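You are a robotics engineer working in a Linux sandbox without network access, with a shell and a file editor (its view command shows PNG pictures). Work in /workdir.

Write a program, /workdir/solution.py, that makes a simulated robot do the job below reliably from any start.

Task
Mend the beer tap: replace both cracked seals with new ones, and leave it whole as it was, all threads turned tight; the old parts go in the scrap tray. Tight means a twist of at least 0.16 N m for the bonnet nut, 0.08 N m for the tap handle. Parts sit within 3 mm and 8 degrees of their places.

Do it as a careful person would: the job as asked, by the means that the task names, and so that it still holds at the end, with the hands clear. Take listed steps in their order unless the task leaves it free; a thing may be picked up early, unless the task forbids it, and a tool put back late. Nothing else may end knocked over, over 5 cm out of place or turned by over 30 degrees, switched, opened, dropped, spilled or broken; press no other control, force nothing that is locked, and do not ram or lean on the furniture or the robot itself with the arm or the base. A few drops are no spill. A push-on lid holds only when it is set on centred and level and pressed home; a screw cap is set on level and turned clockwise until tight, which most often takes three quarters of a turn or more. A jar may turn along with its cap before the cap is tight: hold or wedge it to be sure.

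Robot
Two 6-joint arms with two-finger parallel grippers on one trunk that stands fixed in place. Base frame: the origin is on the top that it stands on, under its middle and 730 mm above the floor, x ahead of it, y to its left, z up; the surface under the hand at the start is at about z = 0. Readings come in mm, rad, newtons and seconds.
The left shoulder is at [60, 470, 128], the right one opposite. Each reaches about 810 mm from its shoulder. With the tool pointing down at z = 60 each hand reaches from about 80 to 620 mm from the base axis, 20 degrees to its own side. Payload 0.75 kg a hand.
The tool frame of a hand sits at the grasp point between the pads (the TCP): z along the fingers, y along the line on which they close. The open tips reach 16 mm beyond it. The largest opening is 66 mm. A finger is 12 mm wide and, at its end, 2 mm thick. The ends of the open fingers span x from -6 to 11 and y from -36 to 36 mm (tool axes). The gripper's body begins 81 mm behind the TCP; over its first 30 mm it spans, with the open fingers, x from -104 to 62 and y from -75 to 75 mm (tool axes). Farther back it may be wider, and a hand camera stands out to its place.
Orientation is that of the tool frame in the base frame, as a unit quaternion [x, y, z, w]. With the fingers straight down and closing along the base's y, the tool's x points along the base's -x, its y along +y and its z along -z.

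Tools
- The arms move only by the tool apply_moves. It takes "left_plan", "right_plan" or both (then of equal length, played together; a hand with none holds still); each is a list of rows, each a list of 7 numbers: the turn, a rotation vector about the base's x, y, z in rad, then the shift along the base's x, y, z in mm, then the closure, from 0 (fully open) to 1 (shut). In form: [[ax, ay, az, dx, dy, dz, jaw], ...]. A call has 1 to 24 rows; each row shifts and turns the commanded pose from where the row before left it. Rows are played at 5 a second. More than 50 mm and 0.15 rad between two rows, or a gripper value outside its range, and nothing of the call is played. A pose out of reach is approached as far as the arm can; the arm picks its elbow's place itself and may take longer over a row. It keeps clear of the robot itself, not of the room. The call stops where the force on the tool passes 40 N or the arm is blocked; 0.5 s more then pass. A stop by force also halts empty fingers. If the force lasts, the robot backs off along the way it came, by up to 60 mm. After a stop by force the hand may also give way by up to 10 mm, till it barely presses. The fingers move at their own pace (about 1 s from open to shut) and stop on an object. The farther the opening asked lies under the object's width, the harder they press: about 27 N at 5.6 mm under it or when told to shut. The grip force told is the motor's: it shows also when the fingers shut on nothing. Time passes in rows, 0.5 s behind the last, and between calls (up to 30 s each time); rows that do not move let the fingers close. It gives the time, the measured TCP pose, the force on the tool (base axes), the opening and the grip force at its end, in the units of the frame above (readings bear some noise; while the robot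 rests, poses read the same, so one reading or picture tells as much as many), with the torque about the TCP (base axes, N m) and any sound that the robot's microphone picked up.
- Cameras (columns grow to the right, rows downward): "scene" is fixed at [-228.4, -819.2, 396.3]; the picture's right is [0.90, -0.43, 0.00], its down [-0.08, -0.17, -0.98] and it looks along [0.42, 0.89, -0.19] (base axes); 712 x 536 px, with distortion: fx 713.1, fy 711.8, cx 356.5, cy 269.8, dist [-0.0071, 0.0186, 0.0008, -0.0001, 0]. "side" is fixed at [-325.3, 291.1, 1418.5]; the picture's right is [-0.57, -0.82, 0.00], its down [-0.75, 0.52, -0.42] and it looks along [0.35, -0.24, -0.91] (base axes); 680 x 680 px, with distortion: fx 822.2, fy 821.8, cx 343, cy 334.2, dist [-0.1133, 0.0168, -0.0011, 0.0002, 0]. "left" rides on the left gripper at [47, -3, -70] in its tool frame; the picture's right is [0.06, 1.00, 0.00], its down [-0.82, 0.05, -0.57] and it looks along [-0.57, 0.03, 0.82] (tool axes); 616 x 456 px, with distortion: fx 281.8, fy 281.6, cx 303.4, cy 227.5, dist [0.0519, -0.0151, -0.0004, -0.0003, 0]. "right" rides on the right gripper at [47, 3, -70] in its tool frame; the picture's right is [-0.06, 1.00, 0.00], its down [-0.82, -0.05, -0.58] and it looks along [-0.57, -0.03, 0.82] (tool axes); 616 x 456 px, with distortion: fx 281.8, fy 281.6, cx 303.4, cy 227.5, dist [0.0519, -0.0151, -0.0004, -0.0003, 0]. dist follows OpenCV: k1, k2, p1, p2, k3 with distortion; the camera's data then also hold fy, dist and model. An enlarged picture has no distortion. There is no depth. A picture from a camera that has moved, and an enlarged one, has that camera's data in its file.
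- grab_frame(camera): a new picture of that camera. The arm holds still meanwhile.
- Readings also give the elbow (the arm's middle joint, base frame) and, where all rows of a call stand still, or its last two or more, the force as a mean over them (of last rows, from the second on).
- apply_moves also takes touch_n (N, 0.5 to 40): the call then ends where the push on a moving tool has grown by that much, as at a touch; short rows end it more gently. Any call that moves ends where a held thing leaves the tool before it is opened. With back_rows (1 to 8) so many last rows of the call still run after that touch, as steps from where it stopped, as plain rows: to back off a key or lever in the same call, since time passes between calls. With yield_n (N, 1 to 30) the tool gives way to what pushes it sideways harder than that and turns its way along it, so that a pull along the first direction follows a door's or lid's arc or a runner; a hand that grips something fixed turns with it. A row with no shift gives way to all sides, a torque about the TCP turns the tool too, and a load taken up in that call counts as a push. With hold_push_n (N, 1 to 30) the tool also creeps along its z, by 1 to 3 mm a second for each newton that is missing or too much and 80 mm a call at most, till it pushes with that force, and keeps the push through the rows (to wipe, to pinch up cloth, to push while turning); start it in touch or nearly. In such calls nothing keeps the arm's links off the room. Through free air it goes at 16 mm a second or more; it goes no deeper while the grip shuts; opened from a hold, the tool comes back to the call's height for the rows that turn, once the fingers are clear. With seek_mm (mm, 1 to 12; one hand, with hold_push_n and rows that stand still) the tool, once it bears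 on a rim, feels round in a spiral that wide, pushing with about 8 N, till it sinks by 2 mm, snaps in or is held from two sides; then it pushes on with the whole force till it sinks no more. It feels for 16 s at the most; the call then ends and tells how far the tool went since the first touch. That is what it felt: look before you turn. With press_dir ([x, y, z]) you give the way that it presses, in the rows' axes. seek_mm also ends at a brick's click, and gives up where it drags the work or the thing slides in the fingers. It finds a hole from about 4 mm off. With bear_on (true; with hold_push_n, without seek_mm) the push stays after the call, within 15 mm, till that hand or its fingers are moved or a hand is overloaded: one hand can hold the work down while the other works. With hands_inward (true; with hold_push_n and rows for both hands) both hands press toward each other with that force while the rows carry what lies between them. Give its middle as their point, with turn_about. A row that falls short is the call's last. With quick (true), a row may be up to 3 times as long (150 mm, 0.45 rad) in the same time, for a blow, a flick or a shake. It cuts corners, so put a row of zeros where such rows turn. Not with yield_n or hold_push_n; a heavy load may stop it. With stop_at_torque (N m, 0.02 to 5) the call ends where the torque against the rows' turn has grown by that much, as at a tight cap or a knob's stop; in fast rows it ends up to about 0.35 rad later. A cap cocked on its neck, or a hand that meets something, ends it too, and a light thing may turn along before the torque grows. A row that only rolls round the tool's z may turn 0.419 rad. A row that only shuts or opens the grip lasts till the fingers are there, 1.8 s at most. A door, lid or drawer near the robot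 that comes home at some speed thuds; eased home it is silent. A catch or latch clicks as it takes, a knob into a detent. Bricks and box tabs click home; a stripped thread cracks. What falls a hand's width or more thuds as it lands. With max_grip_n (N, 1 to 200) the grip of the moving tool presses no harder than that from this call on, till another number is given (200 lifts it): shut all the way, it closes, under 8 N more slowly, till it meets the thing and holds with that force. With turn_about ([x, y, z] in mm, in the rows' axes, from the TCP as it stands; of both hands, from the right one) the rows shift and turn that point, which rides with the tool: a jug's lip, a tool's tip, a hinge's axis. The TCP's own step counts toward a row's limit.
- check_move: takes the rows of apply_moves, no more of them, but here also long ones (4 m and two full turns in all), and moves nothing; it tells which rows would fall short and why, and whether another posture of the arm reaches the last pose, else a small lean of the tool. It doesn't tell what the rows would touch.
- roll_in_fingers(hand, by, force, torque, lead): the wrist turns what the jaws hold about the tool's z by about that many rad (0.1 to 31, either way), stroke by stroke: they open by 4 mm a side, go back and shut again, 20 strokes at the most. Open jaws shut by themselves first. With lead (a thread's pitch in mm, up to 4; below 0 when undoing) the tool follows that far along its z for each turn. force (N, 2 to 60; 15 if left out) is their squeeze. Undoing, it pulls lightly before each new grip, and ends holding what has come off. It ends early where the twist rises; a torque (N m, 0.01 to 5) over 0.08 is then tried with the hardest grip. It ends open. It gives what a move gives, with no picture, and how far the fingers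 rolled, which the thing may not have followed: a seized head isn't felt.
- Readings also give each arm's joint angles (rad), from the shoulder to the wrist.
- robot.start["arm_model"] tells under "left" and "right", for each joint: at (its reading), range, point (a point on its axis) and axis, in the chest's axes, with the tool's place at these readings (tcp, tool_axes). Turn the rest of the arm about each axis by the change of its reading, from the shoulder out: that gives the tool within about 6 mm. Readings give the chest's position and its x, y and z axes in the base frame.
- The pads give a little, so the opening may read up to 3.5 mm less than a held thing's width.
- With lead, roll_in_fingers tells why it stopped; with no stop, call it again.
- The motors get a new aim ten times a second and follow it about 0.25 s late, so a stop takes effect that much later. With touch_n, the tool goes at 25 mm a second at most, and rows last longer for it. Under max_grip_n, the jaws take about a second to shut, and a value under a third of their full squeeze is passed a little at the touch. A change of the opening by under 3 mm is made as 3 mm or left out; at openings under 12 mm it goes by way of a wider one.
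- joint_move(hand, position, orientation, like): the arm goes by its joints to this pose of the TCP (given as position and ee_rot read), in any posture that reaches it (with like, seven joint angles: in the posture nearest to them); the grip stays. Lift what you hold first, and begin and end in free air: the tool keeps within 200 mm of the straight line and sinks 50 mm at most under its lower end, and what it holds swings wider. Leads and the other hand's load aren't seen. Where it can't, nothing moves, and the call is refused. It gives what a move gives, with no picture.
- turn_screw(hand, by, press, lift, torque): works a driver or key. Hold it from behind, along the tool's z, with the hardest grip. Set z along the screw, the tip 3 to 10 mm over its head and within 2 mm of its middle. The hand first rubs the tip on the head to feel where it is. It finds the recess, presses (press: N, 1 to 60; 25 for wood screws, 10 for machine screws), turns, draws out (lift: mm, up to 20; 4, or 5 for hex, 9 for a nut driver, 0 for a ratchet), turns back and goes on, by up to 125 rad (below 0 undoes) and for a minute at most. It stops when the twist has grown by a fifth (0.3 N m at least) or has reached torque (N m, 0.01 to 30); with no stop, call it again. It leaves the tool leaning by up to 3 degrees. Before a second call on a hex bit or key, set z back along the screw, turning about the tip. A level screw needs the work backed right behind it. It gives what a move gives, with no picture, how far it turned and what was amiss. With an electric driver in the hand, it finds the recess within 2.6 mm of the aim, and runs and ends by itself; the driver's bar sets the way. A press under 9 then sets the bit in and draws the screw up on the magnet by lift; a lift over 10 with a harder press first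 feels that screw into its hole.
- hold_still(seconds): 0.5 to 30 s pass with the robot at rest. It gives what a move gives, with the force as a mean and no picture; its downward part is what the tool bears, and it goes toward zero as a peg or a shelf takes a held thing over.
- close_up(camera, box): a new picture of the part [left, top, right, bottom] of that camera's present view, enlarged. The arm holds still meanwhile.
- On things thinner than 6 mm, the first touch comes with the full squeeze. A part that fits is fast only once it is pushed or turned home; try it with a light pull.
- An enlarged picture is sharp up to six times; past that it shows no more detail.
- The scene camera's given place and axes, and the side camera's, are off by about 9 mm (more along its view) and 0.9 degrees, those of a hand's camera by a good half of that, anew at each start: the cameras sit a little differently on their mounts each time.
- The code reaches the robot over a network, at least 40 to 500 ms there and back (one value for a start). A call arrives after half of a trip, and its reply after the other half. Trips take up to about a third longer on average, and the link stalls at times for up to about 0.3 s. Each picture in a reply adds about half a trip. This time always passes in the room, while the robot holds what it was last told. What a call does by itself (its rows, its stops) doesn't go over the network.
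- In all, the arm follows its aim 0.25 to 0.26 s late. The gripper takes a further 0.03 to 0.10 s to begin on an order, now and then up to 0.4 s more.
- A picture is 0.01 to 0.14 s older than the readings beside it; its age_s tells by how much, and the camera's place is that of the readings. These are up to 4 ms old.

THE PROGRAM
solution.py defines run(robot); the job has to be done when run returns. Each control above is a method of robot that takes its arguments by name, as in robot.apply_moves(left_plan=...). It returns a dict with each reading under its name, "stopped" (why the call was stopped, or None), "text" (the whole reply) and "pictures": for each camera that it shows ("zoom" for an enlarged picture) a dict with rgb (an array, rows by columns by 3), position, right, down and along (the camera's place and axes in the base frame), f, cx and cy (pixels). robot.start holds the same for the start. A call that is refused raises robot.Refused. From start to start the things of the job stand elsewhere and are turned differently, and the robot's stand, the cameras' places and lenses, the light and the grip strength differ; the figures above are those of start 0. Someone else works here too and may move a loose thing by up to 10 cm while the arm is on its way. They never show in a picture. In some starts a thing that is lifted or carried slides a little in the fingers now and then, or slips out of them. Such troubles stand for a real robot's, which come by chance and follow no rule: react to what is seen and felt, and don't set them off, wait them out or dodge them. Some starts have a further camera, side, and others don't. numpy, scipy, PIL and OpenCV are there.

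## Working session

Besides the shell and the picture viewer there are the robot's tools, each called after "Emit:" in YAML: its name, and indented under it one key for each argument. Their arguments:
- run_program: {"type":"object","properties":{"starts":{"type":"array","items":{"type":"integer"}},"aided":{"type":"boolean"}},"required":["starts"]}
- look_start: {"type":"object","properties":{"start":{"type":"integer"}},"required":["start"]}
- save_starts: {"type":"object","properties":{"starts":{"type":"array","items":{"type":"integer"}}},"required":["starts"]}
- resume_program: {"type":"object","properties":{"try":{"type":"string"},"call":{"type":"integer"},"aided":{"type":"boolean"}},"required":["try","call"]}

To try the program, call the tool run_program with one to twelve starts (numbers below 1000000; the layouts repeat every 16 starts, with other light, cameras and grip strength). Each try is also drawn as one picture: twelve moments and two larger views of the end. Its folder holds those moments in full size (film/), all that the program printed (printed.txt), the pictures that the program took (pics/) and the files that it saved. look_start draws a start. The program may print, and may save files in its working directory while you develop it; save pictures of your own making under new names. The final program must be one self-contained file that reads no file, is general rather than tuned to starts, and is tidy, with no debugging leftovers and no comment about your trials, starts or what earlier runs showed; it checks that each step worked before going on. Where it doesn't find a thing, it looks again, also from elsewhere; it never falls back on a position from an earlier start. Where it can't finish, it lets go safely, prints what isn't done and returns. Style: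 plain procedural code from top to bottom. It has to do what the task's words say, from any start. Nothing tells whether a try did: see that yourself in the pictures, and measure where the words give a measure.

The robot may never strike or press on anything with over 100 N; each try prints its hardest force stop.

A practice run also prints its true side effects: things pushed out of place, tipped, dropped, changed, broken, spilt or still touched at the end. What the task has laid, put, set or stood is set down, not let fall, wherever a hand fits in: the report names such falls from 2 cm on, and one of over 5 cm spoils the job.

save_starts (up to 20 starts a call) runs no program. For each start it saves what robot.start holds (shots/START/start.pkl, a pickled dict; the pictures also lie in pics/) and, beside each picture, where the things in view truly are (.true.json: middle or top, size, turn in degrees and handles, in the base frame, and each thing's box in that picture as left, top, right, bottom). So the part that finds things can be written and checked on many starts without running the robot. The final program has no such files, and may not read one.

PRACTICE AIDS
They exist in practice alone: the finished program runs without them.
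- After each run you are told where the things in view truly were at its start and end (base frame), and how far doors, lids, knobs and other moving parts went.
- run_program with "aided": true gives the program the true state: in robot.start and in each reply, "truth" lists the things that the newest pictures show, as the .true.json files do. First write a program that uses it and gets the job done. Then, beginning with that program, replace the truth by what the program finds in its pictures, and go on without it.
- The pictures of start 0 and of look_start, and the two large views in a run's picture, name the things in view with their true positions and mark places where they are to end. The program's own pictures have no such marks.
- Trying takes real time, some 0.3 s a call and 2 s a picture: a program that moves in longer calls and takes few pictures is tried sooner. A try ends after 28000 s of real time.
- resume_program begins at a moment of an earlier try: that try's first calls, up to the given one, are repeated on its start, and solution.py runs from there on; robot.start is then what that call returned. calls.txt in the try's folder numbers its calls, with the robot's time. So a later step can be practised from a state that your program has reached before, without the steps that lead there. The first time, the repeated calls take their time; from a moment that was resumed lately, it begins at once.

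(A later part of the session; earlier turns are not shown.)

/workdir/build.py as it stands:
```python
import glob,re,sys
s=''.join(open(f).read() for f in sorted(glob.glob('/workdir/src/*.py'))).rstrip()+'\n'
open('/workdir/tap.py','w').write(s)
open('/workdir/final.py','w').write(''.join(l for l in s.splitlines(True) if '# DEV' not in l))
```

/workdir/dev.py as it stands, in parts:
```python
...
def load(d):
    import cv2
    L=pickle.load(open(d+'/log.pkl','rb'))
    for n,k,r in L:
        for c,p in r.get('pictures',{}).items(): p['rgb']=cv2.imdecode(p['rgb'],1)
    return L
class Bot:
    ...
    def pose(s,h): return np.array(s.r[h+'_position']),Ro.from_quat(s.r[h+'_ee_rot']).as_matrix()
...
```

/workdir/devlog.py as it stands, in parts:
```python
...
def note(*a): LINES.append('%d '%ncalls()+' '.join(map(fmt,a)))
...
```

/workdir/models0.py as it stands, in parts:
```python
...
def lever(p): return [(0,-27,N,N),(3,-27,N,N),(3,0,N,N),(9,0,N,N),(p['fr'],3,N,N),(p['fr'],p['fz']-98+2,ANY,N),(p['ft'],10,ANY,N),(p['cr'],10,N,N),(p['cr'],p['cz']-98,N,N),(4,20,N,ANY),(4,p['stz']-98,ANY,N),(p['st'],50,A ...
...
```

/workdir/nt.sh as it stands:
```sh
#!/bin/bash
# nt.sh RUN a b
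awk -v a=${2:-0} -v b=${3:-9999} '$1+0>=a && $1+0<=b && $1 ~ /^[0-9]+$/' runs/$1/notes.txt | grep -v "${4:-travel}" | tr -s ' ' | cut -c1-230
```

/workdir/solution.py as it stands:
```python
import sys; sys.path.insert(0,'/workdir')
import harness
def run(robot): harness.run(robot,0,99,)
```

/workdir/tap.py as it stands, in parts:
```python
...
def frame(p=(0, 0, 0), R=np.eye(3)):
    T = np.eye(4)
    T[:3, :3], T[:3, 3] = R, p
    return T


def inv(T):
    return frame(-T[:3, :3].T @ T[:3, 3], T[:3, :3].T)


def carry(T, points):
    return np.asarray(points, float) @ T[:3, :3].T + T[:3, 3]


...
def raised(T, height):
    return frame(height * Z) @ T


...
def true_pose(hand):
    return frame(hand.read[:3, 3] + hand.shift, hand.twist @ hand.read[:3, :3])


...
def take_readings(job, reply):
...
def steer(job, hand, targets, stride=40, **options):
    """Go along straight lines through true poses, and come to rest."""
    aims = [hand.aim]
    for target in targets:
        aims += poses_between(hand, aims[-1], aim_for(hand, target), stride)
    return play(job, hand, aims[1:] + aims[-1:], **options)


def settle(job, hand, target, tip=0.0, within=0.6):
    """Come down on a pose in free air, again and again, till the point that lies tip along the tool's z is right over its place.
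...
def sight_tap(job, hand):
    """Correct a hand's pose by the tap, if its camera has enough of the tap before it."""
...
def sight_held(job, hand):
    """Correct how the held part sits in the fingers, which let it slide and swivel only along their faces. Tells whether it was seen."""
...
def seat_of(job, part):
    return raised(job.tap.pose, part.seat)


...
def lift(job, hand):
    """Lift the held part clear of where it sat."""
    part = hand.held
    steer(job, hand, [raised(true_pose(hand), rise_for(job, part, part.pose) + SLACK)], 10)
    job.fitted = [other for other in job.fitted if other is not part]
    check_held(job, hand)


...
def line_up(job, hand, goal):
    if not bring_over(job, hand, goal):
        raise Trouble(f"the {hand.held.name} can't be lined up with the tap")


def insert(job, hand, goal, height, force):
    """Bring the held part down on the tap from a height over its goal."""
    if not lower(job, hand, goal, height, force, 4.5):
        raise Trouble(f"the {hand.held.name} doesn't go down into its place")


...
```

```bash
cd /workdir; for r in 054_start5 054_start8 054_start9 054_start10 054_start3; do echo "#### $r"; a=$(grep "== 8" runs/$r/notes.txt | cut -d' ' -f1); b=$(grep "== 9" runs/$r/notes.txt | cut -d' ' -f1); ./nt.sh $r $a ${b:-$((a+70))} "travel\|tap left" | head -40; done
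```

```text
#### 054_start5
290 part lower new seal 0.66 [-1.3 -0.1 0.2] [-0.4 1.2 0.0]
290 TRUTH [(w seal,224,0,93,67,0),( lever,230,357,178,-88,1),(w seal,297,213,5,154,0),(et nut,118,-57,20,-155,0),(handle,267,-124,35,-158,0)]
290 == 8 put the lever back
293 ERR lever [2.8 0.7 -0.9] tool [-2.9 0.7 0.5]
293 settled 0 [-0.9 1.3 -0.5] lag [-1.3 1.4 4.9] elbow 0.63 [-0.1 -0.1 -0.1]
294 in hand 0.93 2 [1.2 0.1 40.7] [-0.0 0.6 0.0]
296 ERR lever [0.4 0.2 -0.5] tool [-0.4 0.2 0.5]
296 settled 0 [0.4 0.8 -1.0] lag [-1.0 1.8 4.4] elbow 0.74 [-0.0 -0.3 0.1]
297 in hand 0.93 1 [1.2 0.1 40.6] [0.0 0.5 -0.0]
302 ERR lever [0.8 -0.1 -0.9] tool [-0.8 -0.1 0.9]
302 settled 3 [0.2 0.1 -1.1] lag [-0.4 2.0 3.2] elbow 0.81 [0.0 0.1 0.1]
302 down 31 [-0.2 -0.1 32.1] 0.00
303 down 27 [-0.5 0.5 26.5] -1.30
304 down 23 [-0.1 0.1 23.5] -0.90
305 down 19 [-0.1 0.2 19.0] -0.90
306 down 15 [-0.2 -0.2 15.4] -1.50
307 down 11 [-0.5 0.7 10.0] -1.30
308 down 7 [0.3 0.6 7.4] -2.20
309 down 3 [0.2 0.4 3.0] -2.10
310 down 1.50 [0.2 0.4 2.7] -2.10
311 down 0.00 [0.3 0.5 0.6] -1.10
312 down -1.50 [0.1 0.4 0.2] -2.10
313 down -3.00 [0.5 0.7 -1.3] -2.90
314 down -4.50 [0.5 0.6 -1.6] 1.20
315 down -6.00 [0.5 0.4 -1.6] 1.50
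316 down -7.50 [0.7 0.2 -1.7] 3.40
320 part lever 0.81 [0.3 0.2 -1.4] [0.0 0.2 -0.0]
320 TRUTH [(w seal,224,0,93,67,0),( lever,225,0,110,-89,0),(w seal,297,213,5,154,0),(et nut,118,-57,20,-155,0),(handle,267,-124,35,-158,0)]
320 == 9 fit the upper new seal
320 ready? left 5.78
320 TAKE left upper new seal
#### 054_start8
275 part lower new seal 0.67 [0.3 -0.0 -0.1] [-0.2 2.8 0.0]
275 TRUTH [(w seal,125,0,93,157,0),( lever,222,366,174,-93,4),(w seal,110,286,11,-175,36),(et nut,120,-206,20,-119,0),(handle,132,-116,35,-162,0)]
275 == 8 put the lever back
278 ERR lever [8.9 -1.1 -1.4] tool [-8.8 -1.5 -1.6]
278 settled 0 [0.1 0.6 2.9] lag [1.2 0.4 -0.2] elbow 0.90 [-0.9 -0.0 0.1]
279 in hand 0.49 5 [6.8 -0.5 38.7] [0.4 6.8 -0.0]
282 ERR lever [-4.2 0.8 -2.3] tool [4.4 0.9 1.8]
282 settled 1 [0.1 1.5 1.8] lag [1.6 1.9 8.0] elbow 0.94 [-0.6 -0.2 -0.1]
283 in hand 0.42 5 [6.8 -0.5 38.7] [0.4 6.8 -0.0]
284 TROUBLE the lever can't be lined up with the tap
286 in hand 0.95 3 [1.3 0.1 38.3] [-0.1 -0.7 0.0]
288 ERR lever [0.6 -0.2 1.1] tool [-0.6 -0.3 -1.1]
288 settled 0 [0.3 -0.5 0.4] lag [1.8 1.7 8.2] elbow 0.96 [-0.6 -0.1 -0.1]
289 in hand 1.00 1 [1.3 0.2 38.6] [-0.1 -0.4 0.0]
294 ERR lever [0.5 -0.1 -0.3] tool [-0.5 -0.1 0.3]
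294 settled 3 [0.4 -0.1 -0.7] lag [2.3 1.4 6.0] elbow 1.00 [-0.2 0.1 0.2]
294 down 31 [-0.4 -0.0 31.7] 0.00
295 down 27 [0.5 0.8 26.0] -1.70
296 down 23 [0.4 1.1 21.7] -1.10
297 down 19 [0.4 0.5 20.4] 1.40
298 down 15 [0.4 0.1 20.4] 4.50
299 down 11 [0.4 -0.2 20.3] 6.50
300 down 11 [0.4 0.8 16.0] -1.10
301 down 7 [0.7 0.6 13.1] 0.10
302 down 3 [0.7 0.7 9.8] 0.10
303 down -1 [0.7 0.5 6.8] -1.20
304 down -5 [0.6 0.3 4.4] 1.50
305 down -6.50 [0.6 0.3 2.3] 0.70
306 down -8.00 [0.6 0.3 1.9] 1.00
307 down -9.50 [0.4 0.4 0.8] 0.50
308 down -11.00 [0.4 -0.1 -0.8] 2.60
309 down -12.50 [0.5 -0.5 -1.0] 8.10
313 part lever 0.83 [0.9 0.7 -1.4] [-0.5 0.3 0.0]
313 TRUTH [(w seal,125,0,93,157,0),( lever,126,1,110,-91,0),(w seal,110,286,11,-175,36),(et nut,120,-206,20,-119,0),(handle,132,-116,35,-162,0)]
313 == 9 fit the upper new seal
313 ready? left 14.47
313 TAKE left upper new seal
#### 054_start9
264 part lower new seal 0.77 [0.0 0.2 -0.6] [-0.2 1.6 0.0]
264 TRUTH [(w seal,261,200,5,-57,0),( lever,221,351,182,-47,9),(w seal,175,-50,93,173,0),(et nut,109,-234,20,-117,0),(handle,109,-152,35,-164,0)]
264 == 8 put the lever back
267 ERR lever [0.3 -1.1 0.5] tool [-1.0 -0.6 -0.3]
267 settled 0 [-0.2 1.3 -0.6] lag [1.3 1.3 10.7] elbow 0.65 [-0.5 0.2 0.0]
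268 in hand 0.86 1 [6.3 0.1 41.0] [-0.0 7.2 0.0]
278 ERR lever [-0.1 0.4 -1.3] tool [0.5 0.2 1.3]
278 settled 8 [0.0 -0.5 0.3] lag [1.9 0.7 8.4] elbow 0.72 [-0.2 0.1 0.1]
278 down 31 [-0.0 0.4 30.7] 0.00
279 down 27 [0.3 -0.7 28.5] 0.80
280 down 23 [0.2 0.3 22.4] 1.30
281 down 19 [0.1 0.2 18.2] 0.50
282 down 15 [0.1 0.7 13.8] 0.80
283 down 11 [-0.3 1.0 8.5] -0.40
284 down 7 [-0.1 1.0 5.0] 0.00
285 down 5.50 [-0.0 0.9 4.5] -0.40
286 down 4.00 [-0.0 0.2 3.6] -1.00
287 down 2.50 [0.2 0.0 3.1] -0.70
288 down 1.00 [0.2 -0.1 1.8] -1.30
289 down -0.50 [0.2 0.0 0.3] -0.10
290 down -2.00 [0.1 0.5 -1.2] 1.20
291 down -3.50 [0.1 0.5 -1.2] 2.60
292 down -5.00 [0.2 0.4 -1.2] 3.30
296 part lever 0.82 [0.2 -0.1 -1.2] [0.2 0.3 -0.0]
296 TRUTH [(w seal,261,200,5,-57,0),( lever,175,-50,110,-91,0),(w seal,175,-50,93,173,0),(et nut,109,-234,20,-117,0),(handle,109,-152,35,-164,0),(d seal,214,-236,9,-120,0)]
296 == 9 fit the upper new seal
296 ready? left 7.82
296 TAKE left upper new seal
#### 054_start10
280 part lower new seal 0.55 [0.3 -0.4 -0.6] [1.1 -1.1 0.0]
280 TRUTH [(w seal,354,111,11,109,36),( lever,222,359,167,-93,2),(w seal,275,49,93,112,0),(et nut,357,199,20,36,0),(handle,186,138,35,-23,0)]
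280 == 8 put the lever back
283 ERR lever [1.1 -0.6 -1.7] tool [-1.1 -0.6 1.6]
283 settled 0 [-1.1 -0.2 0.5] lag [-0.1 -1.5 -2.2] elbow 0.94 [-0.3 0.1 -0.1]
284 in hand 0.89 1 [1.1 0.1 38.7] [0.1 -0.7 0.0]
290 ERR lever [0.9 -0.2 -1.2] tool [-0.9 -0.2 1.2]
290 settled 4 [0.1 0.1 0.2] lag [-0.5 -2.0 -0.7] elbow 0.99 [-0.1 0.0 -0.0]
290 down 31 [-0.1 -0.2 30.8] 0.00
291 down 27 [0.2 -0.2 27.3] 0.50
292 down 23 [0.2 -0.5 24.1] 0.40
293 down 19 [-0.0 0.0 19.1] -0.70
294 down 15 [-0.6 0.7 14.3] 0.20
295 down 11 [-0.2 0.6 11.4] -0.60
296 down 7 [-0.1 0.2 8.5] -0.70
297 down 3 [0.0 0.3 5.0] 0.80
298 down -1 [-0.2 0.5 1.7] 0.00
299 down -2.50 [-0.1 0.5 -0.3] -0.40
300 down -4.00 [-0.2 0.5 -1.6] -0.10
301 down -5.50 [-0.1 0.4 -1.8] 3.10
305 part lever 0.75 [-0.1 -0.1 -1.0] [-0.1 0.2 0.0]
305 TRUTH [(w seal,354,111,11,109,36),( lever,274,50,110,-94,0),(w seal,275,49,93,112,0),(et nut,357,199,20,36,0),(handle,186,138,35,-23,0)]
305 == 9 fit the upper new seal
305 ready? left 11.55
305 TAKE left upper new seal
#### 054_start3
288 part lower new seal 0.73 [-0.0 -0.4 -0.2] [-0.0 1.3 0.0]
288 TRUTH [(w seal,175,0,93,-23,0),( lever,232,353,169,-87,2),(w seal,81,6,5,-64,0),(et nut,265,-119,20,-131,0),(handle,175,-119,35,-176,0)]
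288 == 8 put the lever back
291 ERR lever [0.4 0.3 -0.2] tool [-0.4 0.3 0.2]
291 settled 0 [-0.3 1.9 1.3] lag [0.7 -0.8 -1.7] elbow 0.84 [-0.4 0.0 -0.0]
292 in hand 1.00 1 [0.8 0.2 38.7] [-0.3 -0.5 0.0]
296 ERR lever [0.9 -0.0 0.6] tool [-0.9 -0.0 -0.6]
296 settled 2 [0.1 -0.5 1.4] lag [0.2 0.6 9.2] elbow 0.91 [-0.8 -0.1 -0.1]
296 down 31 [-0.1 0.1 29.6] 0.00
297 down 27 [0.2 -0.3 28.1] 0.10
298 down 23 [0.4 -0.0 24.6] -1.10
299 down 19 [0.0 0.8 20.8] -0.30
300 down 15 [0.3 -0.1 20.7] 2.60
301 down 11 [0.6 -0.3 20.5] 5.10
302 down 11 [0.6 0.5 20.2] -0.70
303 down 7 [2.2 -0.2 19.9] 8.40
304 down 7 [1.8 -1.7 18.8] 6.10
305 down 7 [1.8 -1.4 17.4] 5.10
307 down 7 [2.6 -1.8 16.3] 1.90
308 down 3 [2.3 -1.3 15.8] 7.10
310 TROUBLE the lever doesn't go down into its place
312 in hand 0.41 5 [0.8 0.2 38.7] [-0.3 -0.5 0.0]
314 ERR lever [2.0 0.5 -4.1] tool [-2.0 0.6 4.1]
314 settled 0 [0.1 0.5 -2.7] lag [0.2 0.8 7.5] elbow 0.86 [-0.1 0.1 -0.3]
315 in hand 0.52 5 [-3.2 -0.8 39.3] [0.4 -9.6 0.0]
317 ERR lever [3.1 -0.7 -4.4] tool [-3.8 -0.7 3.8]
317 settled 0 [-0.0 -0.2 -4.5] lag [0.2 0.7 4.0] elbow 0.77 [-0.1 0.0 0.0]
318 in hand 0.51 5 [-6.2 0.3 39.1] [-0.4 -19.3 0.0]
320 ERR lever [3.2 0.2 -5.4] tool [-4.8 0.3 4.0]
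320 settled 0 [0.8 -0.2 -1.5] lag [0.6 0.6 3.3] elbow 0.72 [0.1 0.0 0.0]
321 in hand 0.45 5 [-2.3 -1.0 41.0] [0.3 -17.9 0.0]
324 ERR lever [-0.7 -1.0 -6.1] tool [-1.2 -1.1 6.0]
324 settled 1 [-0.2 -0.2 0.1] lag [0.1 0.5 7.2] elbow 0.77 [-0.4 -0.1 0.0]
324 down 31 [0.3 0.1 30.9] 0.00
325 down 27 [-0.1 0.2 27.5] -0.40
326 down 23 [-0.1 0.1 23.1] -1.00
327 down 19 [-0.3 0.3 20.4] -2.40
328 down 15 [-0.8 0.3 16.0] -0.40
329 down 11 [-1.0 0.3 12.6] -0.50
330 down 7 [-0.9 0.4 8.1] -0.30
```

```bash
cd /workdir; cat > tmp/q1.py <<'E'
import sys,pickle
sys.path.insert(0,'/workdir')
import dev
for run,a,b in (('054_start8',293,302),('054_start3',295,304),('054_start5',301,306),('054_start10',289,294),('054_start9',277,282)):
    log=pickle.load(open(f'runs/{run}/log.pkl','rb'))
    print(run)
    for i in range(a,b):
        n,k,r=log[i]
        for t in r.get('truth') or []:
            if 'lever' in t['name']: print(i,n,{k:v for k,v in t.items() if k not in('name','boxes','box')})
E
python tmp/q1.py | cut -c1-220; cat lg.py | head -30
```

```text
054_start8
293 apply_moves {'centre': [125.0, 1.0, 144.0], 'size': [23.0, 23.0, 77.0], 'yaw': -91.0, 'tilt': 1, 'foot_top_z': [105.0, 182.0]}
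294 apply_moves {'centre': [124.0, 0.0, 142.0], 'size': [23.0, 23.0, 77.0], 'yaw': -91.0, 'tilt': 0, 'foot_top_z': [103.0, 181.0]}
295 apply_moves {'centre': [125.0, 1.0, 136.0], 'size': [23.0, 23.0, 77.0], 'yaw': -91.0, 'tilt': 0, 'foot_top_z': [97.0, 175.0]}
296 apply_moves {'centre': [125.0, 1.0, 132.0], 'size': [23.0, 23.0, 77.0], 'yaw': -91.0, 'tilt': 0, 'foot_top_z': [93.0, 171.0]}
297 apply_moves {'centre': [125.0, 1.0, 130.0], 'size': [23.0, 23.0, 77.0], 'yaw': -91.0, 'tilt': 0, 'foot_top_z': [92.0, 169.0]}
298 apply_moves {'centre': [125.0, 1.0, 130.0], 'size': [23.0, 23.0, 77.0], 'yaw': -91.0, 'tilt': 0, 'foot_top_z': [92.0, 169.0]}
299 apply_moves {'centre': [125.0, 1.0, 130.0], 'size': [23.0, 23.0, 77.0], 'yaw': -91.0, 'tilt': 0, 'foot_top_z': [92.0, 169.0]}
300 apply_moves {'centre': [125.0, 1.0, 126.0], 'size': [23.0, 23.0, 77.0], 'yaw': -92.0, 'tilt': 1, 'foot_top_z': [88.0, 165.0]}
301 apply_moves {'centre': [126.0, 1.0, 123.0], 'size': [23.0, 23.0, 77.0], 'yaw': -92.0, 'tilt': 1, 'foot_top_z': [85.0, 162.0]}
054_start3
295 apply_moves {'centre': [174.0, -1.0, 138.0], 'size': [23.0, 23.0, 77.0], 'yaw': -88.0, 'tilt': 1, 'foot_top_z': [100.0, 177.0]}
296 apply_moves {'centre': [174.0, 0.0, 139.0], 'size': [23.0, 23.0, 77.0], 'yaw': -88.0, 'tilt': 1, 'foot_top_z': [101.0, 178.0]}
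297 apply_moves {'centre': [174.0, 0.0, 138.0], 'size': [23.0, 23.0, 77.0], 'yaw': -88.0, 'tilt': 1, 'foot_top_z': [99.0, 176.0]}
298 apply_moves {'centre': [174.0, 0.0, 134.0], 'size': [23.0, 23.0, 77.0], 'yaw': -88.0, 'tilt': 1, 'foot_top_z': [95.0, 173.0]}
299 apply_moves {'centre': [174.0, 1.0, 131.0], 'size': [23.0, 23.0, 77.0], 'yaw': -88.0, 'tilt': 1, 'foot_top_z': [92.0, 169.0]}
300 apply_moves {'centre': [174.0, 0.0, 130.0], 'size': [23.0, 23.0, 77.0], 'yaw': -88.0, 'tilt': 1, 'foot_top_z': [92.0, 169.0]}
301 apply_moves {'centre': [174.0, 0.0, 130.0], 'size': [23.0, 23.0, 77.0], 'yaw': -88.0, 'tilt': 0, 'foot_top_z': [92.0, 169.0]}
302 apply_moves {'centre': [174.0, 1.0, 130.0], 'size': [23.0, 23.0, 77.0], 'yaw': -89.0, 'tilt': 1, 'foot_top_z': [92.0, 169.0]}
303 apply_moves {'centre': [175.0, 0.0, 130.0], 'size': [23.0, 23.0, 77.0], 'yaw': -89.0, 'tilt': 3, 'foot_top_z': [91.0, 169.0]}
054_start5
301 apply_moves {'centre': [223.0, 0.0, 143.0], 'size': [23.0, 23.0, 77.0], 'yaw': -88.0, 'tilt': 1, 'foot_top_z': [104.0, 181.0]}
302 apply_moves {'centre': [224.0, 0.0, 143.0], 'size': [23.0, 23.0, 77.0], 'yaw': -88.0, 'tilt': 1, 'foot_top_z': [105.0, 182.0]}
303 apply_moves {'centre': [224.0, 0.0, 138.0], 'size': [23.0, 23.0, 77.0], 'yaw': -88.0, 'tilt': 1, 'foot_top_z': [99.0, 176.0]}
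304 apply_moves {'centre': [224.0, 0.0, 135.0], 'size': [23.0, 23.0, 77.0], 'yaw': -88.0, 'tilt': 1, 'foot_top_z': [96.0, 174.0]}
305 apply_moves {'centre': [224.0, 0.0, 130.0], 'size': [23.0, 23.0, 77.0], 'yaw': -88.0, 'tilt': 1, 'foot_top_z': [92.0, 169.0]}
054_start10
289 apply_moves {'centre': [273.0, 50.0, 141.0], 'size': [23.0, 23.0, 77.0], 'yaw': -94.0, 'tilt': 1, 'foot_top_z': [102.0, 180.0]}
290 apply_moves {'centre': [274.0, 50.0, 142.0], 'size': [23.0, 23.0, 77.0], 'yaw': -94.0, 'tilt': 1, 'foot_top_z': [104.0, 181.0]}
291 apply_moves {'centre': [274.0, 49.0, 139.0], 'size': [23.0, 23.0, 77.0], 'yaw': -94.0, 'tilt': 1, 'foot_top_z': [100.0, 178.0]}
292 apply_moves {'centre': [274.0, 49.0, 136.0], 'size': [23.0, 23.0, 77.0], 'yaw': -94.0, 'tilt': 1, 'foot_top_z': [97.0, 174.0]}
293 apply_moves {'centre': [274.0, 50.0, 131.0], 'size': [23.0, 23.0, 77.0], 'yaw': -94.0, 'tilt': 1, 'foot_top_z': [92.0, 169.0]}
054_start9
277 apply_moves {'centre': [175.0, -50.0, 145.0], 'size': [23.0, 23.0, 77.0], 'yaw': -90.0, 'tilt': 0, 'foot_top_z': [106.0, 184.0]}
278 apply_moves {'centre': [175.0, -50.0, 142.0], 'size': [23.0, 23.0, 77.0], 'yaw': -90.0, 'tilt': 0, 'foot_top_z': [103.0, 180.0]}
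279 apply_moves {'centre': [175.0, -51.0, 140.0], 'size': [23.0, 23.0, 77.0], 'yaw': -90.0, 'tilt': 0, 'foot_top_z': [101.0, 178.0]}
280 apply_moves {'centre': [175.0, -50.0, 133.0], 'size': [23.0, 23.0, 77.0], 'yaw': -90.0, 'tilt': 0, 'foot_top_z': [95.0, 172.0]}
281 apply_moves {'centre': [175.0, -50.0, 129.0], 'size': [23.0, 23.0, 77.0], 'yaw': -90.0, 'tilt': 0, 'foot_top_z': [91.0, 168.0]}
import sys,pickle,numpy as np,re
d=sys.argv[1]; a,b=int(sys.argv[2]),int(sys.argv[3]); pat=sys.argv[4:] 
L=pickle.load(open(f'runs/{d}/log.pkl','rb')); base=int(open(f'runs/{d}/notes.txt').read().split()[0])
if ' == 0 ' in open(f'runs/{d}/notes.txt').readline(): base=0
for i,(n,k,r) in enumerate(L):
    c=base+i
    if not a<=c<=b: continue
    h='left' if 'left_plan' in k or k.get('camera')=='left' or k.get('hand')=='left' else 'right'
    s=f'{c} {n[:5]} {h[0]}'
    if n=='apply_moves':
        P=np.array(k[h+'_plan']); s+=' %d d%s j%.2f'%(len(P),P[:,3:6].sum(0).round(1),P[-1,6])+''.join(f' {x}={v}' for x,v in k.items() if 'plan' not in x)
    if h+'_position' in r: s+=f" p{r[h+'_position']} F{r[h+'_wrist_force']} M{r[h+'_moment'][2]} g{r[h+'_finger_gap']}/{r[h+'_finger_force']} q{r[h+'_joint angles'][6]:.2f} {r['stopped'] or ''} {r.get('sound') or ''}"
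    if n=='close_up' and pat: s+=' '+str([(t['name'],t.get('centre'),t.get('yaw'),t.get('tilt')) for t in r.get('truth',[]) if any(p in t['name'] for p in pat)])
    print(s.replace(', ',','))
```

```bash
cd /workdir; python build.py; cat > tmp/x_seek.py <<'E'
import sys; sys.path.insert(0,'/workdir')
import numpy as np, tap, harness
from tap import *
from devlog import note
def tr(job):
    for t in job.robot.log[-1][2].get('truth') or []:
        if 'lever' in t['name']: return t['centre'],t['yaw'],t['tilt'],t['foot_top_z']
def extra(job):
    hand=job.hands[0]; lever=job.lever; seat=seat_of(job,lever)
    for off in ((2,0),(-2,0),(0,2.5),(0,-2.5),(2,2),(-3,-1)):
        goal=seat@frame([*off,0])
        line_up(job,hand,goal)
        settle(job,hand,raised(goal,26)@hand.grip,67,0.8)
        note('OFF',off,tr(job))
        z=hand.read[2,3]
        reply=job.robot.apply_moves(left_plan=[[0,0,0,0,0,0,1.0]]*3,hold_push_n=5,seek_mm=4,press_dir=[0,0,-1])
        take_readings(job,reply); hand.aim=hand.read; lever.pose=true_pose(hand)@inv(hand.grip)
        note('SEEK',reply['text'][:60],'...',{k:v for k,v in reply.items() if not k.startswith(('left_','right_','chest','text','truth','pictures'))},z-hand.read[2,3],hand.push,tr(job),lever.pose[:3,3]-seat[:3,3])
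        lift(job,hand)
def run(robot): harness.run(robot,8,8,'054_start3',extra)
E
cp tmp/x_seek.py solution.py; python -c "
import pickle,tap;print('call',pickle.load(open('runs/054_start3/job8.pkl','rb'))[1])"
```

```text
call 288
```

Emit:
resume_program:
  try: "054_start3"
  call: 288
  aided: true

```text
start 3: the program ran to its end; ended at 678 s after 36 calls; force stops 0; side effects: tap lever is still touched; picture: runs/055_start3/film.png
truly, at the start (base frame, mm): new seal middle [317.0, 185.0, 5.0], turned 43.0 degrees; tap lever middle [175.0, 0.0, 109.0], turned -90.0 degrees; new seal middle [81.0, 6.0, 5.0], turned -64.0 degrees; bonnet nut middle [175.0, 0.0, 103.0], turned -90.0 degrees; tap handle middle [175.0, 0.0, 175.0], turned -90.0 degrees; tap scrap top [175.0, -274.0, 4.0], turned -107.0 degrees; leaflet middle [469.0, 99.0, 133.0], turned -90.0 degrees; spares block middle [215.0, 199.0, 8.0], turned -106.0 degrees; scrap tray middle [175.0, -274.0, 13.0], turned -107.0 degrees
truly, at the end (base frame, mm): new seal middle [156.0, -1.0, 81.0], turned -89.0 degrees; tap lever middle [180.0, 0.0, 153.0], turned -106.0 degrees; new seal middle [81.0, 6.0, 5.0], turned -64.0 degrees; bonnet nut middle [265.0, -119.0, 20.0], turned -131.0 degrees; tap handle middle [175.0, -119.0, 35.0], turned -176.0 degrees; cracked seal middle [169.0, -303.0, 9.0], turned -65.0 degrees; cracked seal middle [185.0, -257.0, 9.0], turned -59.0 degrees; tap scrap top [175.0, -274.0, 4.0], turned -107.0 degrees; scrap tray middle [175.0, -274.0, 13.0], turned -107.0 degrees; spares block middle [215.0, 199.0, 8.0], turned -106.0 degrees; leaflet middle [469.0, 99.0, 133.0], turned -90.0 degrees
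324 [] Trouble("the lever can't be lined up with the tap")
```

```bash
cd /workdir; ./nt.sh 055_start3 0 999 "travel\|tap left\|ERR" | cut -c1-400 | head -50;  grep SEEK runs/055_start3/notes.txt | cut -c1-900
```

```text
292 settled 1 [-0.2 1.1 5.6] lag [-0.1 -0.3 3.0] elbow 0.85 [-0.7 -0.4 0.1]
293 in hand 0.94 1 [0.8 0.2 38.7] [-0.2 -0.5 0.0]
297 settled 2 [-0.5 -0.4 -1.5] lag [-0.3 0.7 8.2] elbow 0.92 [-0.3 0.0 -0.1]
297 OFF (2, 0) ([176.0, 0.0, 137.0], -88.0, 0, [99.0, 176.0])
298 SEEK t: 597.4
300 in hand 0.86 7 [0.3 0.2 34.5] [-0.2 -1.1 0.0]
303 settled 1 [-0.7 -0.9 -1.5] lag [-6.9 -0.5 2.6] elbow 0.90 [0.4 0.2 -0.4]
304 in hand 0.92 1 [0.5 0.1 33.4] [-0.2 -2.1 0.0]
307 settled 1 [-0.2 0.4 0.3] lag [-7.3 -0.7 1.4] elbow 0.95 [0.3 0.0 0.1]
307 OFF (-2, 0) ([173.0, 0.0, 135.0], -85.0, 0, [97.0, 174.0])
308 SEEK t: 635.7
310 in hand 0.91 7 [10.1 0.3 32.1] [-0.6 25.8 0.0]
313 settled 1 [1.1 1.4 -1.4] lag [-0.7 1.9 0.3] elbow 1.10 [0.1 0.0 0.4]
314 in hand 0.92 1 [10.1 0.3 32.5] [-0.6 26.4 0.0]
317 settled 1 [0.0 0.4 -1.3] lag [-0.5 1.0 -9.3] elbow 1.14 [0.6 0.0 0.2]
317 OFF (0, 2.5) ([174.0, 3.0, 137.0], -103.0, 1, [98.0, 175.0])
318 SEEK t: 667.2
320 in hand 0.46 7 [10.1 0.3 32.5] [-0.6 26.4 0.0]
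322 settled 0 [0.7 -2.2 4.1] lag [-0.1 -0.2 -6.2] elbow 1.06 [-0.3 -0.8 -0.5]
323 in hand 0.41 7 [10.1 0.3 32.5] [-0.6 26.4 0.0]
324 Traceback (most recent call last):
298 SEEK t: 597.4
308 SEEK t: 635.7
318 SEEK t: 667.2
```

```bash
cd /workdir; grep -A1 SEEK runs/055_start3/notes.txt | cut -c1-100 | head -3; grep "\.\.\. {" runs/055_start3/notes.txt | cut -c1-900
```

```text
298 SEEK t: 597.4
left_position: [182.1, 7.9, 154.1]
--
left_ee_rot: [0. ... {'stopped': None, 't': 597.4, "left joints allow a turn about the tool's z of": [4.189, -1.745], 'the left tool went since the first touch': [-2.0, 0.1, -5.4]} 12.70 11.20 ([174.0, 0.0, 130.0], -86.0, 3, [91.0, 170.0]) [0.3 -1.9 14.8]
left_ee_rot: [0. ... {'stopped': 'stopped in row 3 (left hand): it sank and bears again, or is held from two sides; the commanded pose is now the measured one', 't': 635.7, "left joints allow a turn about the tool's z of": [4.189, -1.745], 'the left tool went since the first touch': [-9.7, -2.9, -27.2], 'stopped in row 3 (left hand)': 'it sank and bears again, or is held from two sides; the commanded pose is now the measured one'} 27.30 -2.00 ([159.0, -3.0, 108.0], -103.0, 29, [68.0, 149.0]) [-11.5 -4.1 -1.6]
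left_ee_rot: [0 ... {'stopped': None, 't': 667.2, "left joints allow a turn about the tool's z of": [4.538, -1.396], 'the left tool went since the first touch': [-17.8, 1.2, -6.9]} 13.00 5.00 ([163.0, 3.0, 126.0], -106.0, 22, [86.0, 167.0]) [-17.2 2.2 14.3]
```

```bash
cd /workdir; cat > tmp/x_map.py <<'E'
import sys; sys.path.insert(0,'/workdir')
import numpy as np, tap, harness
from tap import *
from devlog import note
def tr(job):
    for t in job.robot.log[-1][2].get('truth') or []:
        if 'lever' in t['name']: return t['centre'],t['yaw'],t['tilt'],t['foot_top_z']
def extra(job):
    hand=job.hands[0]; lever=job.lever; seat=seat_of(job,lever)
    line_up(job,hand,seat)
    offs=[(x,0) for x in (0,1,-1,2,-2,1.5,-1.5,0.5,-0.5)]+[(0,y) for y in (1,-1,2,-2,3,-3,1.5,-1.5)]+[(1,1.5),(-1,1.5),(1,-1.5),(-1,-1.5)]
    for i,off in enumerate(offs):
        goal=seat@frame([*off,0])
        settle(job,hand,raised(goal,25)@hand.grip,67,0.8)
        if i%3==0: sight_held(job,hand); sight_tap(job,hand)
        free=hand.push; ok=False; tips=[]
        for h in (22,19,16,13,10):
            steer(job,hand,[raised(goal,h)@hand.grip],4)
            tip=carry(inv(seat)@lever.pose,[0,0,-27]); tips.append(tip)
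            if tip[2]+27<18: ok=True; break
            if hand.push-free>2.5: break
        k=int(np.argmin([abs(t[2]+27-20.5) for t in tips]))
        note('PROBE',off,'IN ' if ok else 'out',tips[k]+[0,0,27],hand.push-free,tr(job))
        steer(job,hand,[raised(true_pose(hand),25)],5)
def run(robot): harness.run(robot,8,8,RUN,extra)
E
(echo "RUN='054_start3'"; cat tmp/x_map.py) > solution.py
```

```text
(no output)
```

Emit:
resume_program:
  try: "054_start3"
  call: 288
  aided: true

```text
start 3: the program ran to its end; ended at 805 s after 129 calls; force stops 0; side effects: tap lever is still touched; picture: runs/056_start3/film.png
truly, at the start (base frame, mm): new seal middle [317.0, 185.0, 5.0], turned 43.0 degrees; tap lever middle [175.0, 0.0, 109.0], turned -90.0 degrees; new seal middle [81.0, 6.0, 5.0], turned -64.0 degrees; bonnet nut middle [175.0, 0.0, 103.0], turned -90.0 degrees; tap handle middle [175.0, 0.0, 175.0], turned -90.0 degrees; tap scrap top [175.0, -274.0, 4.0], turned -107.0 degrees; leaflet middle [469.0, 99.0, 133.0], turned -90.0 degrees; spares block middle [215.0, 199.0, 8.0], turned -106.0 degrees; scrap tray middle [175.0, -274.0, 13.0], turned -107.0 degrees
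truly, at the end (base frame, mm): new seal middle [176.0, 0.0, 93.0], turned -21.0 degrees; tap lever middle [172.0, -1.0, 152.0], turned -86.0 degrees; new seal middle [81.0, 6.0, 5.0], turned -64.0 degrees; bonnet nut middle [265.0, -119.0, 20.0], turned -131.0 degrees; tap handle middle [175.0, -119.0, 35.0], turned -176.0 degrees; cracked seal middle [169.0, -303.0, 9.0], turned -65.0 degrees; cracked seal middle [185.0, -257.0, 9.0], turned -59.0 degrees; tap scrap top [175.0, -274.0, 4.0], turned -107.0 degrees; scrap tray middle [175.0, -274.0, 13.0], turned -107.0 degrees; spares block middle [215.0, 199.0, 8.0], turned -106.0 degrees; leaflet middle [469.0, 99.0, 133.0], turned -90.0 degrees
done 417
```

```bash
cd /workdir; grep "PROBE\|in hand" runs/056_start3/notes.txt | cut -c1-200
```

```text
292    in hand 0.95 1 [0.8 0.2 38.6] [-0.2 -0.5 0.0]
298    in hand 0.96 1 [0.9 0.2 38.3] [-0.4 -0.6 0.0]
301 PROBE (0, 0) out [0.0 0.6 21.1] 3.30 ([174.0, 0.0, 130.0], -88.0, 0, [92.0, 169.0])
306 PROBE (1, 0) IN  [1.2 0.3 19.9] -0.60 ([175.0, 1.0, 126.0], -88.0, 0, [87.0, 164.0])
312 PROBE (-1, 0) out [-0.5 -0.0 21.3] 3.60 ([174.0, 0.0, 131.0], -88.0, 1, [92.0, 169.0])
317    in hand 0.95 1 [0.8 0.1 38.4] [-0.2 -0.7 0.0]
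322 PROBE (2, 0) out [2.8 -1.0 20.9] 10.60 ([177.0, 0.0, 130.0], -88.0, 1, [92.0, 169.0])
326 PROBE (-2, 0) out [-1.1 -0.6 21.0] 6.10 ([173.0, 0.0, 130.0], -87.0, 1, [92.0, 169.0])
333 PROBE (1.5, 0) out [2.0 -0.8 20.8] 6.40 ([176.0, 0.0, 131.0], -87.0, 1, [92.0, 169.0])
336    in hand 0.95 1 [0.8 0.2 38.1] [-0.4 -0.7 0.0]
338 PROBE (-1.5, 0) out [-2.3 -0.6 20.9] 4.00 ([172.0, -1.0, 130.0], -87.0, 0, [92.0, 169.0])
343 PROBE (0.5, 0) IN  [0.4 -0.3 21.3] -0.90 ([175.0, 0.0, 125.0], -87.0, 0, [87.0, 164.0])
349 PROBE (-0.5, 0) out [-0.0 -0.8 20.9] 4.50 ([174.0, -1.0, 130.0], -87.0, 0, [92.0, 169.0])
353    in hand 0.98 1 [0.9 0.3 38.1] [-0.5 -0.6 0.0]
356 PROBE (0, 1) out [-0.1 0.4 21.0] 3.70 ([174.0, 1.0, 130.0], -87.0, 1, [92.0, 169.0])
362 PROBE (0, -1) out [0.6 -1.3 20.5] 5.30 ([175.0, -1.0, 130.0], -86.0, 2, [91.0, 169.0])
367 PROBE (0, 2) out [0.2 1.9 20.5] 5.10 ([174.0, 2.0, 130.0], -86.0, 2, [91.0, 169.0])
373    in hand 0.94 1 [1.7 0.2 37.7] [-0.4 1.1 0.0]
375 PROBE (0, -2) out [4.8 -1.8 24.5] 3.70 ([177.0, -2.0, 135.0], -86.0, 8, [95.0, 175.0])
379 PROBE (0, 3) out [-0.1 2.8 23.3] 4.80 ([172.0, 3.0, 134.0], -85.0, 10, [94.0, 174.0])
382 PROBE (0, -3) out [-0.4 -3.2 24.2] 3.10 ([171.0, -3.0, 135.0], -85.0, 10, [95.0, 175.0])
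386    in hand 0.91 7 [6.5 0.3 36.6] [-0.5 12.3 0.0]
390 PROBE (0, 1.5) out [4.5 0.9 20.9] 3.90 ([174.0, 1.0, 133.0], -86.0, 13, [92.0, 173.0])
395 PROBE (0, -1.5) out [-0.6 -1.8 23.5] 8.70 ([171.0, -2.0, 136.0], -86.0, 16, [95.0, 176.0])
401 PROBE (1, 1.5) IN  [0.6 1.5 21.4] 1.90 ([170.0, 0.0, 130.0], -85.0, 17, [90.0, 170.0])
405    in hand 0.91 7 [13.6 0.1 32.5] [-0.2 29.4 0.0]
407 PROBE (-1, 1.5) IN  [-9.8 0.1 17.6] -0.30 ([162.0, 0.0, 127.0], -87.0, 4, [88.0, 166.0])
411 PROBE (1, -1.5) out [0.5 -1.9 25.7] 8.20 ([173.0, -3.0, 136.0], -86.0, 4, [96.0, 175.0])
416 PROBE (-1, -1.5) out [0.1 -2.1 26.3] 6.10 ([171.0, -2.0, 136.0], -86.0, 4, [97.0, 175.0])
```

```bash
cd /workdir; cat > tmp/err.py <<'E'
import re,glob,sys,pickle,numpy as np,collections
from scipy.spatial.transform import Rotation
D=collections.defaultdict(list)
for d in sorted(sum((glob.glob('runs/'+p) for p in sys.argv[1:]),[])):
    try: L=open(d+'/notes.txt').read().split('\n')
    except: continue
    log=pickle.load(open(d+'/log.pkl','rb')); base=0 if ' == 0 ' in L[0] else int(L[0].split()[0])
    share=0; tap_ok=False
    for i,l in enumerate(L):
        w=l.split()
        if 'in hand' in l: share=float(w[3]); tap_ok=False
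        if 'TAKE' in l: share=0
        if len(w)>3 and w[1]=='tap': tap_ok=float(w[3])>0.6; hand=w[2]
        if ' ERR ' in l and share>0.75 and tap_ok:
            name=l.split('ERR ')[1].split(' [')[0]; v=[np.array(x.split(),float) for x in re.findall(r'\[([^\]]*)\]',l)]
            r=log[int(w[0])-base][2]; R=Rotation.from_quat(r[hand+'_ee_rot']).as_matrix()
            yaw=np.degrees(np.arctan2(-R[0,1],R[1,1]))
            if abs(v[0]).max()<4: D[name].append((d[5:],hand[0],round(yaw),*v[0],*v[1]))
for n,rows in D.items():
    print(n)
    for r in rows: print('  %-12s %s %4d  base %4.1f %4.1f %4.1f  tool %4.1f %4.1f %4.1f'%r)
E
python tmp/err.py '051_*' '054_*' '047_*' | awk '{print}' | cut -c1-80 | head -120
```

```text
Traceback (most recent call last):
  File "/workdir/tmp/err.py", line 11, in <module>
    if 'in hand' in l: share=float(w[3]); tap_ok=False
                             ~~~~~^^^^^^
ValueError: could not convert string to float: '[0.7'
```

```bash
cd /workdir; sed -i 's/^for n,rows in D.items():/import itertools\nfor n,rows in D.items():/; s/^    for r in rows: print.*/    for k,g in itertools.groupby(rows,key=lambda r:r[:2]):\n        g=np.array([r[2:] for r in g]); print("  %-12s %s"%k,"%4d  base %4.1f %4.1f %4.1f  tool %4.1f %4.1f %4.1f"%tuple(g.mean(0)),len(g))/' tmp/err.py; python tmp/err.py '051_*' '054_*' | cut -c1-80 | head -120
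```

```text
lower new seal
  051_start0   r   -4  base  0.3  0.0 -0.2  tool -0.3  0.0  0.2 1
  051_start1   r    0  base  1.2 -0.2  0.3  tool -1.1 -0.1 -0.5 1
  051_start3   r    0  base  0.7 -0.2 -0.3  tool -0.7 -0.2  0.3 1
  051_start6   r   -1  base  1.4 -0.3 -0.9  tool -1.3 -0.3  0.9 1
  051_start9   r    2  base  1.1 -0.1  0.9  tool -0.8 -0.2 -1.2 1
  054_start1   r    0  base  0.6  0.8  1.4  tool -0.5  0.9 -1.4 1
  054_start2   r   -1  base  0.0  0.4 -0.1  tool  0.0  0.4  0.1 1
  054_start3   r    1  base  0.3  0.2 -0.1  tool -0.2  0.2  0.1 1
  054_start4   r    3  base  0.0 -1.4  0.2  tool  0.2 -1.4 -0.1 1
  054_start8   r    6  base  0.1  0.5  1.3  tool  0.0  0.5 -1.3 1
  054_start9   r    2  base -0.3 -0.2  0.2  tool  0.2 -0.2 -0.3 1
lever
  051_start0   r   -3  base  1.3  0.1 -1.2  tool -1.3  0.1  1.2 1
  051_start0   l    1  base  0.9  0.7 -1.4  tool -0.9  0.7  1.4 1
  051_start1   r    2  base  0.6 -0.8 -1.5  tool -0.7 -0.8  1.4 1
  051_start1   l   -1  base  0.6 -0.9 -0.4  tool -0.7 -0.8  0.4 1
  051_start3   r    1  base  1.0  0.3 -0.3  tool -1.0  0.4  0.3 1
  051_start3   l   -3  base  0.3  0.0  0.5  tool -0.2  0.0 -0.5 1
  051_start6   r   -1  base -0.4 -1.4 -0.3  tool -0.9 -1.1  0.6 1
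  051_start6   l  -57  base -0.4 -0.9 -0.8  tool -0.3 -0.8  0.9 2
  051_start9   r    1  base  0.2  0.4 -0.3  tool  0.2  0.4  0.2 1
  051_start9   l  -45  base -0.1  0.1 -1.4  tool  0.4  0.0  1.4 1
  054_start1   r    2  base  3.5 -0.7 -1.9  tool -3.8 -0.6  1.3 1
  054_start1   l   -1  base  0.7 -0.3  0.3  tool -0.7 -0.2 -0.3 1
  054_start10  l    3  base  0.9 -0.2 -1.2  tool -0.9 -0.2  1.2 1
  054_start3   r    2  base  0.4  0.3 -0.2  tool -0.4  0.3  0.2 1
  054_start3   l   -3  base  0.9  0.0  0.6  tool -0.9  0.0 -0.6 1
  054_start4   r    2  base  1.4 -0.3  2.0  tool -1.5  0.7 -1.9 1
  054_start5   l    0  base  0.8 -0.1 -0.9  tool -0.8 -0.1  0.9 1
  054_start8   l    1  base  0.5 -0.1 -0.3  tool -0.5 -0.1  0.3 1
  054_start9   r    2  base  0.3 -1.1  0.5  tool -1.0 -0.6 -0.3 1
  054_start9   l  -45  base -0.1  0.4 -1.3  tool  0.5  0.2  1.3 1
upper new seal
  051_start0   r   -4  base  0.4  0.1  0.4  tool -0.3  0.1 -0.4 1
  051_start3   r   89  base  0.2  1.5 -0.2  tool -1.5 -0.2  0.2 4
  051_start6   l   94  base -0.7  0.9  0.1  tool -0.9  0.7 -0.2 1
  054_start10  l    3  base  0.6  0.3  2.0  tool -0.7  0.3 -2.0 1
  054_start3   r    0  base  0.2 -0.4  0.2  tool -0.2 -0.3 -0.2 2
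  054_start5   l    0  base -0.2  0.6  0.2  tool  0.2  0.6 -0.2 1
  054_start9   l    0  base -0.2  0.5  1.4  tool  0.1  0.5 -1.4 1
bonnet nut
  051_start0   r -118  base  1.8  0.0  1.0  tool  0.7  1.6 -0.9 1
  051_start6   r -137  base  1.5  0.5  0.9  tool  1.3  0.7 -1.0 1
  054_start10  l   97  base  0.6  1.1  0.2  tool -1.0 -0.7 -0.2 1
  054_start5   r -128  base  1.9  0.1  0.2  tool  1.2  1.4 -0.2 2
  054_start8   r -118  base  1.4  1.2  0.2  tool  1.8  0.6 -0.2 1
  054_start9   r -122  base  1.6 -2.0  0.7  tool -0.8  2.5 -0.7 1
tap handle
  051_start0   r -118  base  1.2  1.0  1.3  tool  1.4  0.7 -1.3 1
  054_start5   r -129  base  2.0  0.5  2.4  tool  1.7  1.3 -2.4 1
  054_start8   r -118  base  1.1  2.0  2.0  tool  2.3 -0.1 -2.0 1
  054_start9   r -123  base  1.9 -1.1  2.1  tool  0.0  2.2 -2.0 1
```

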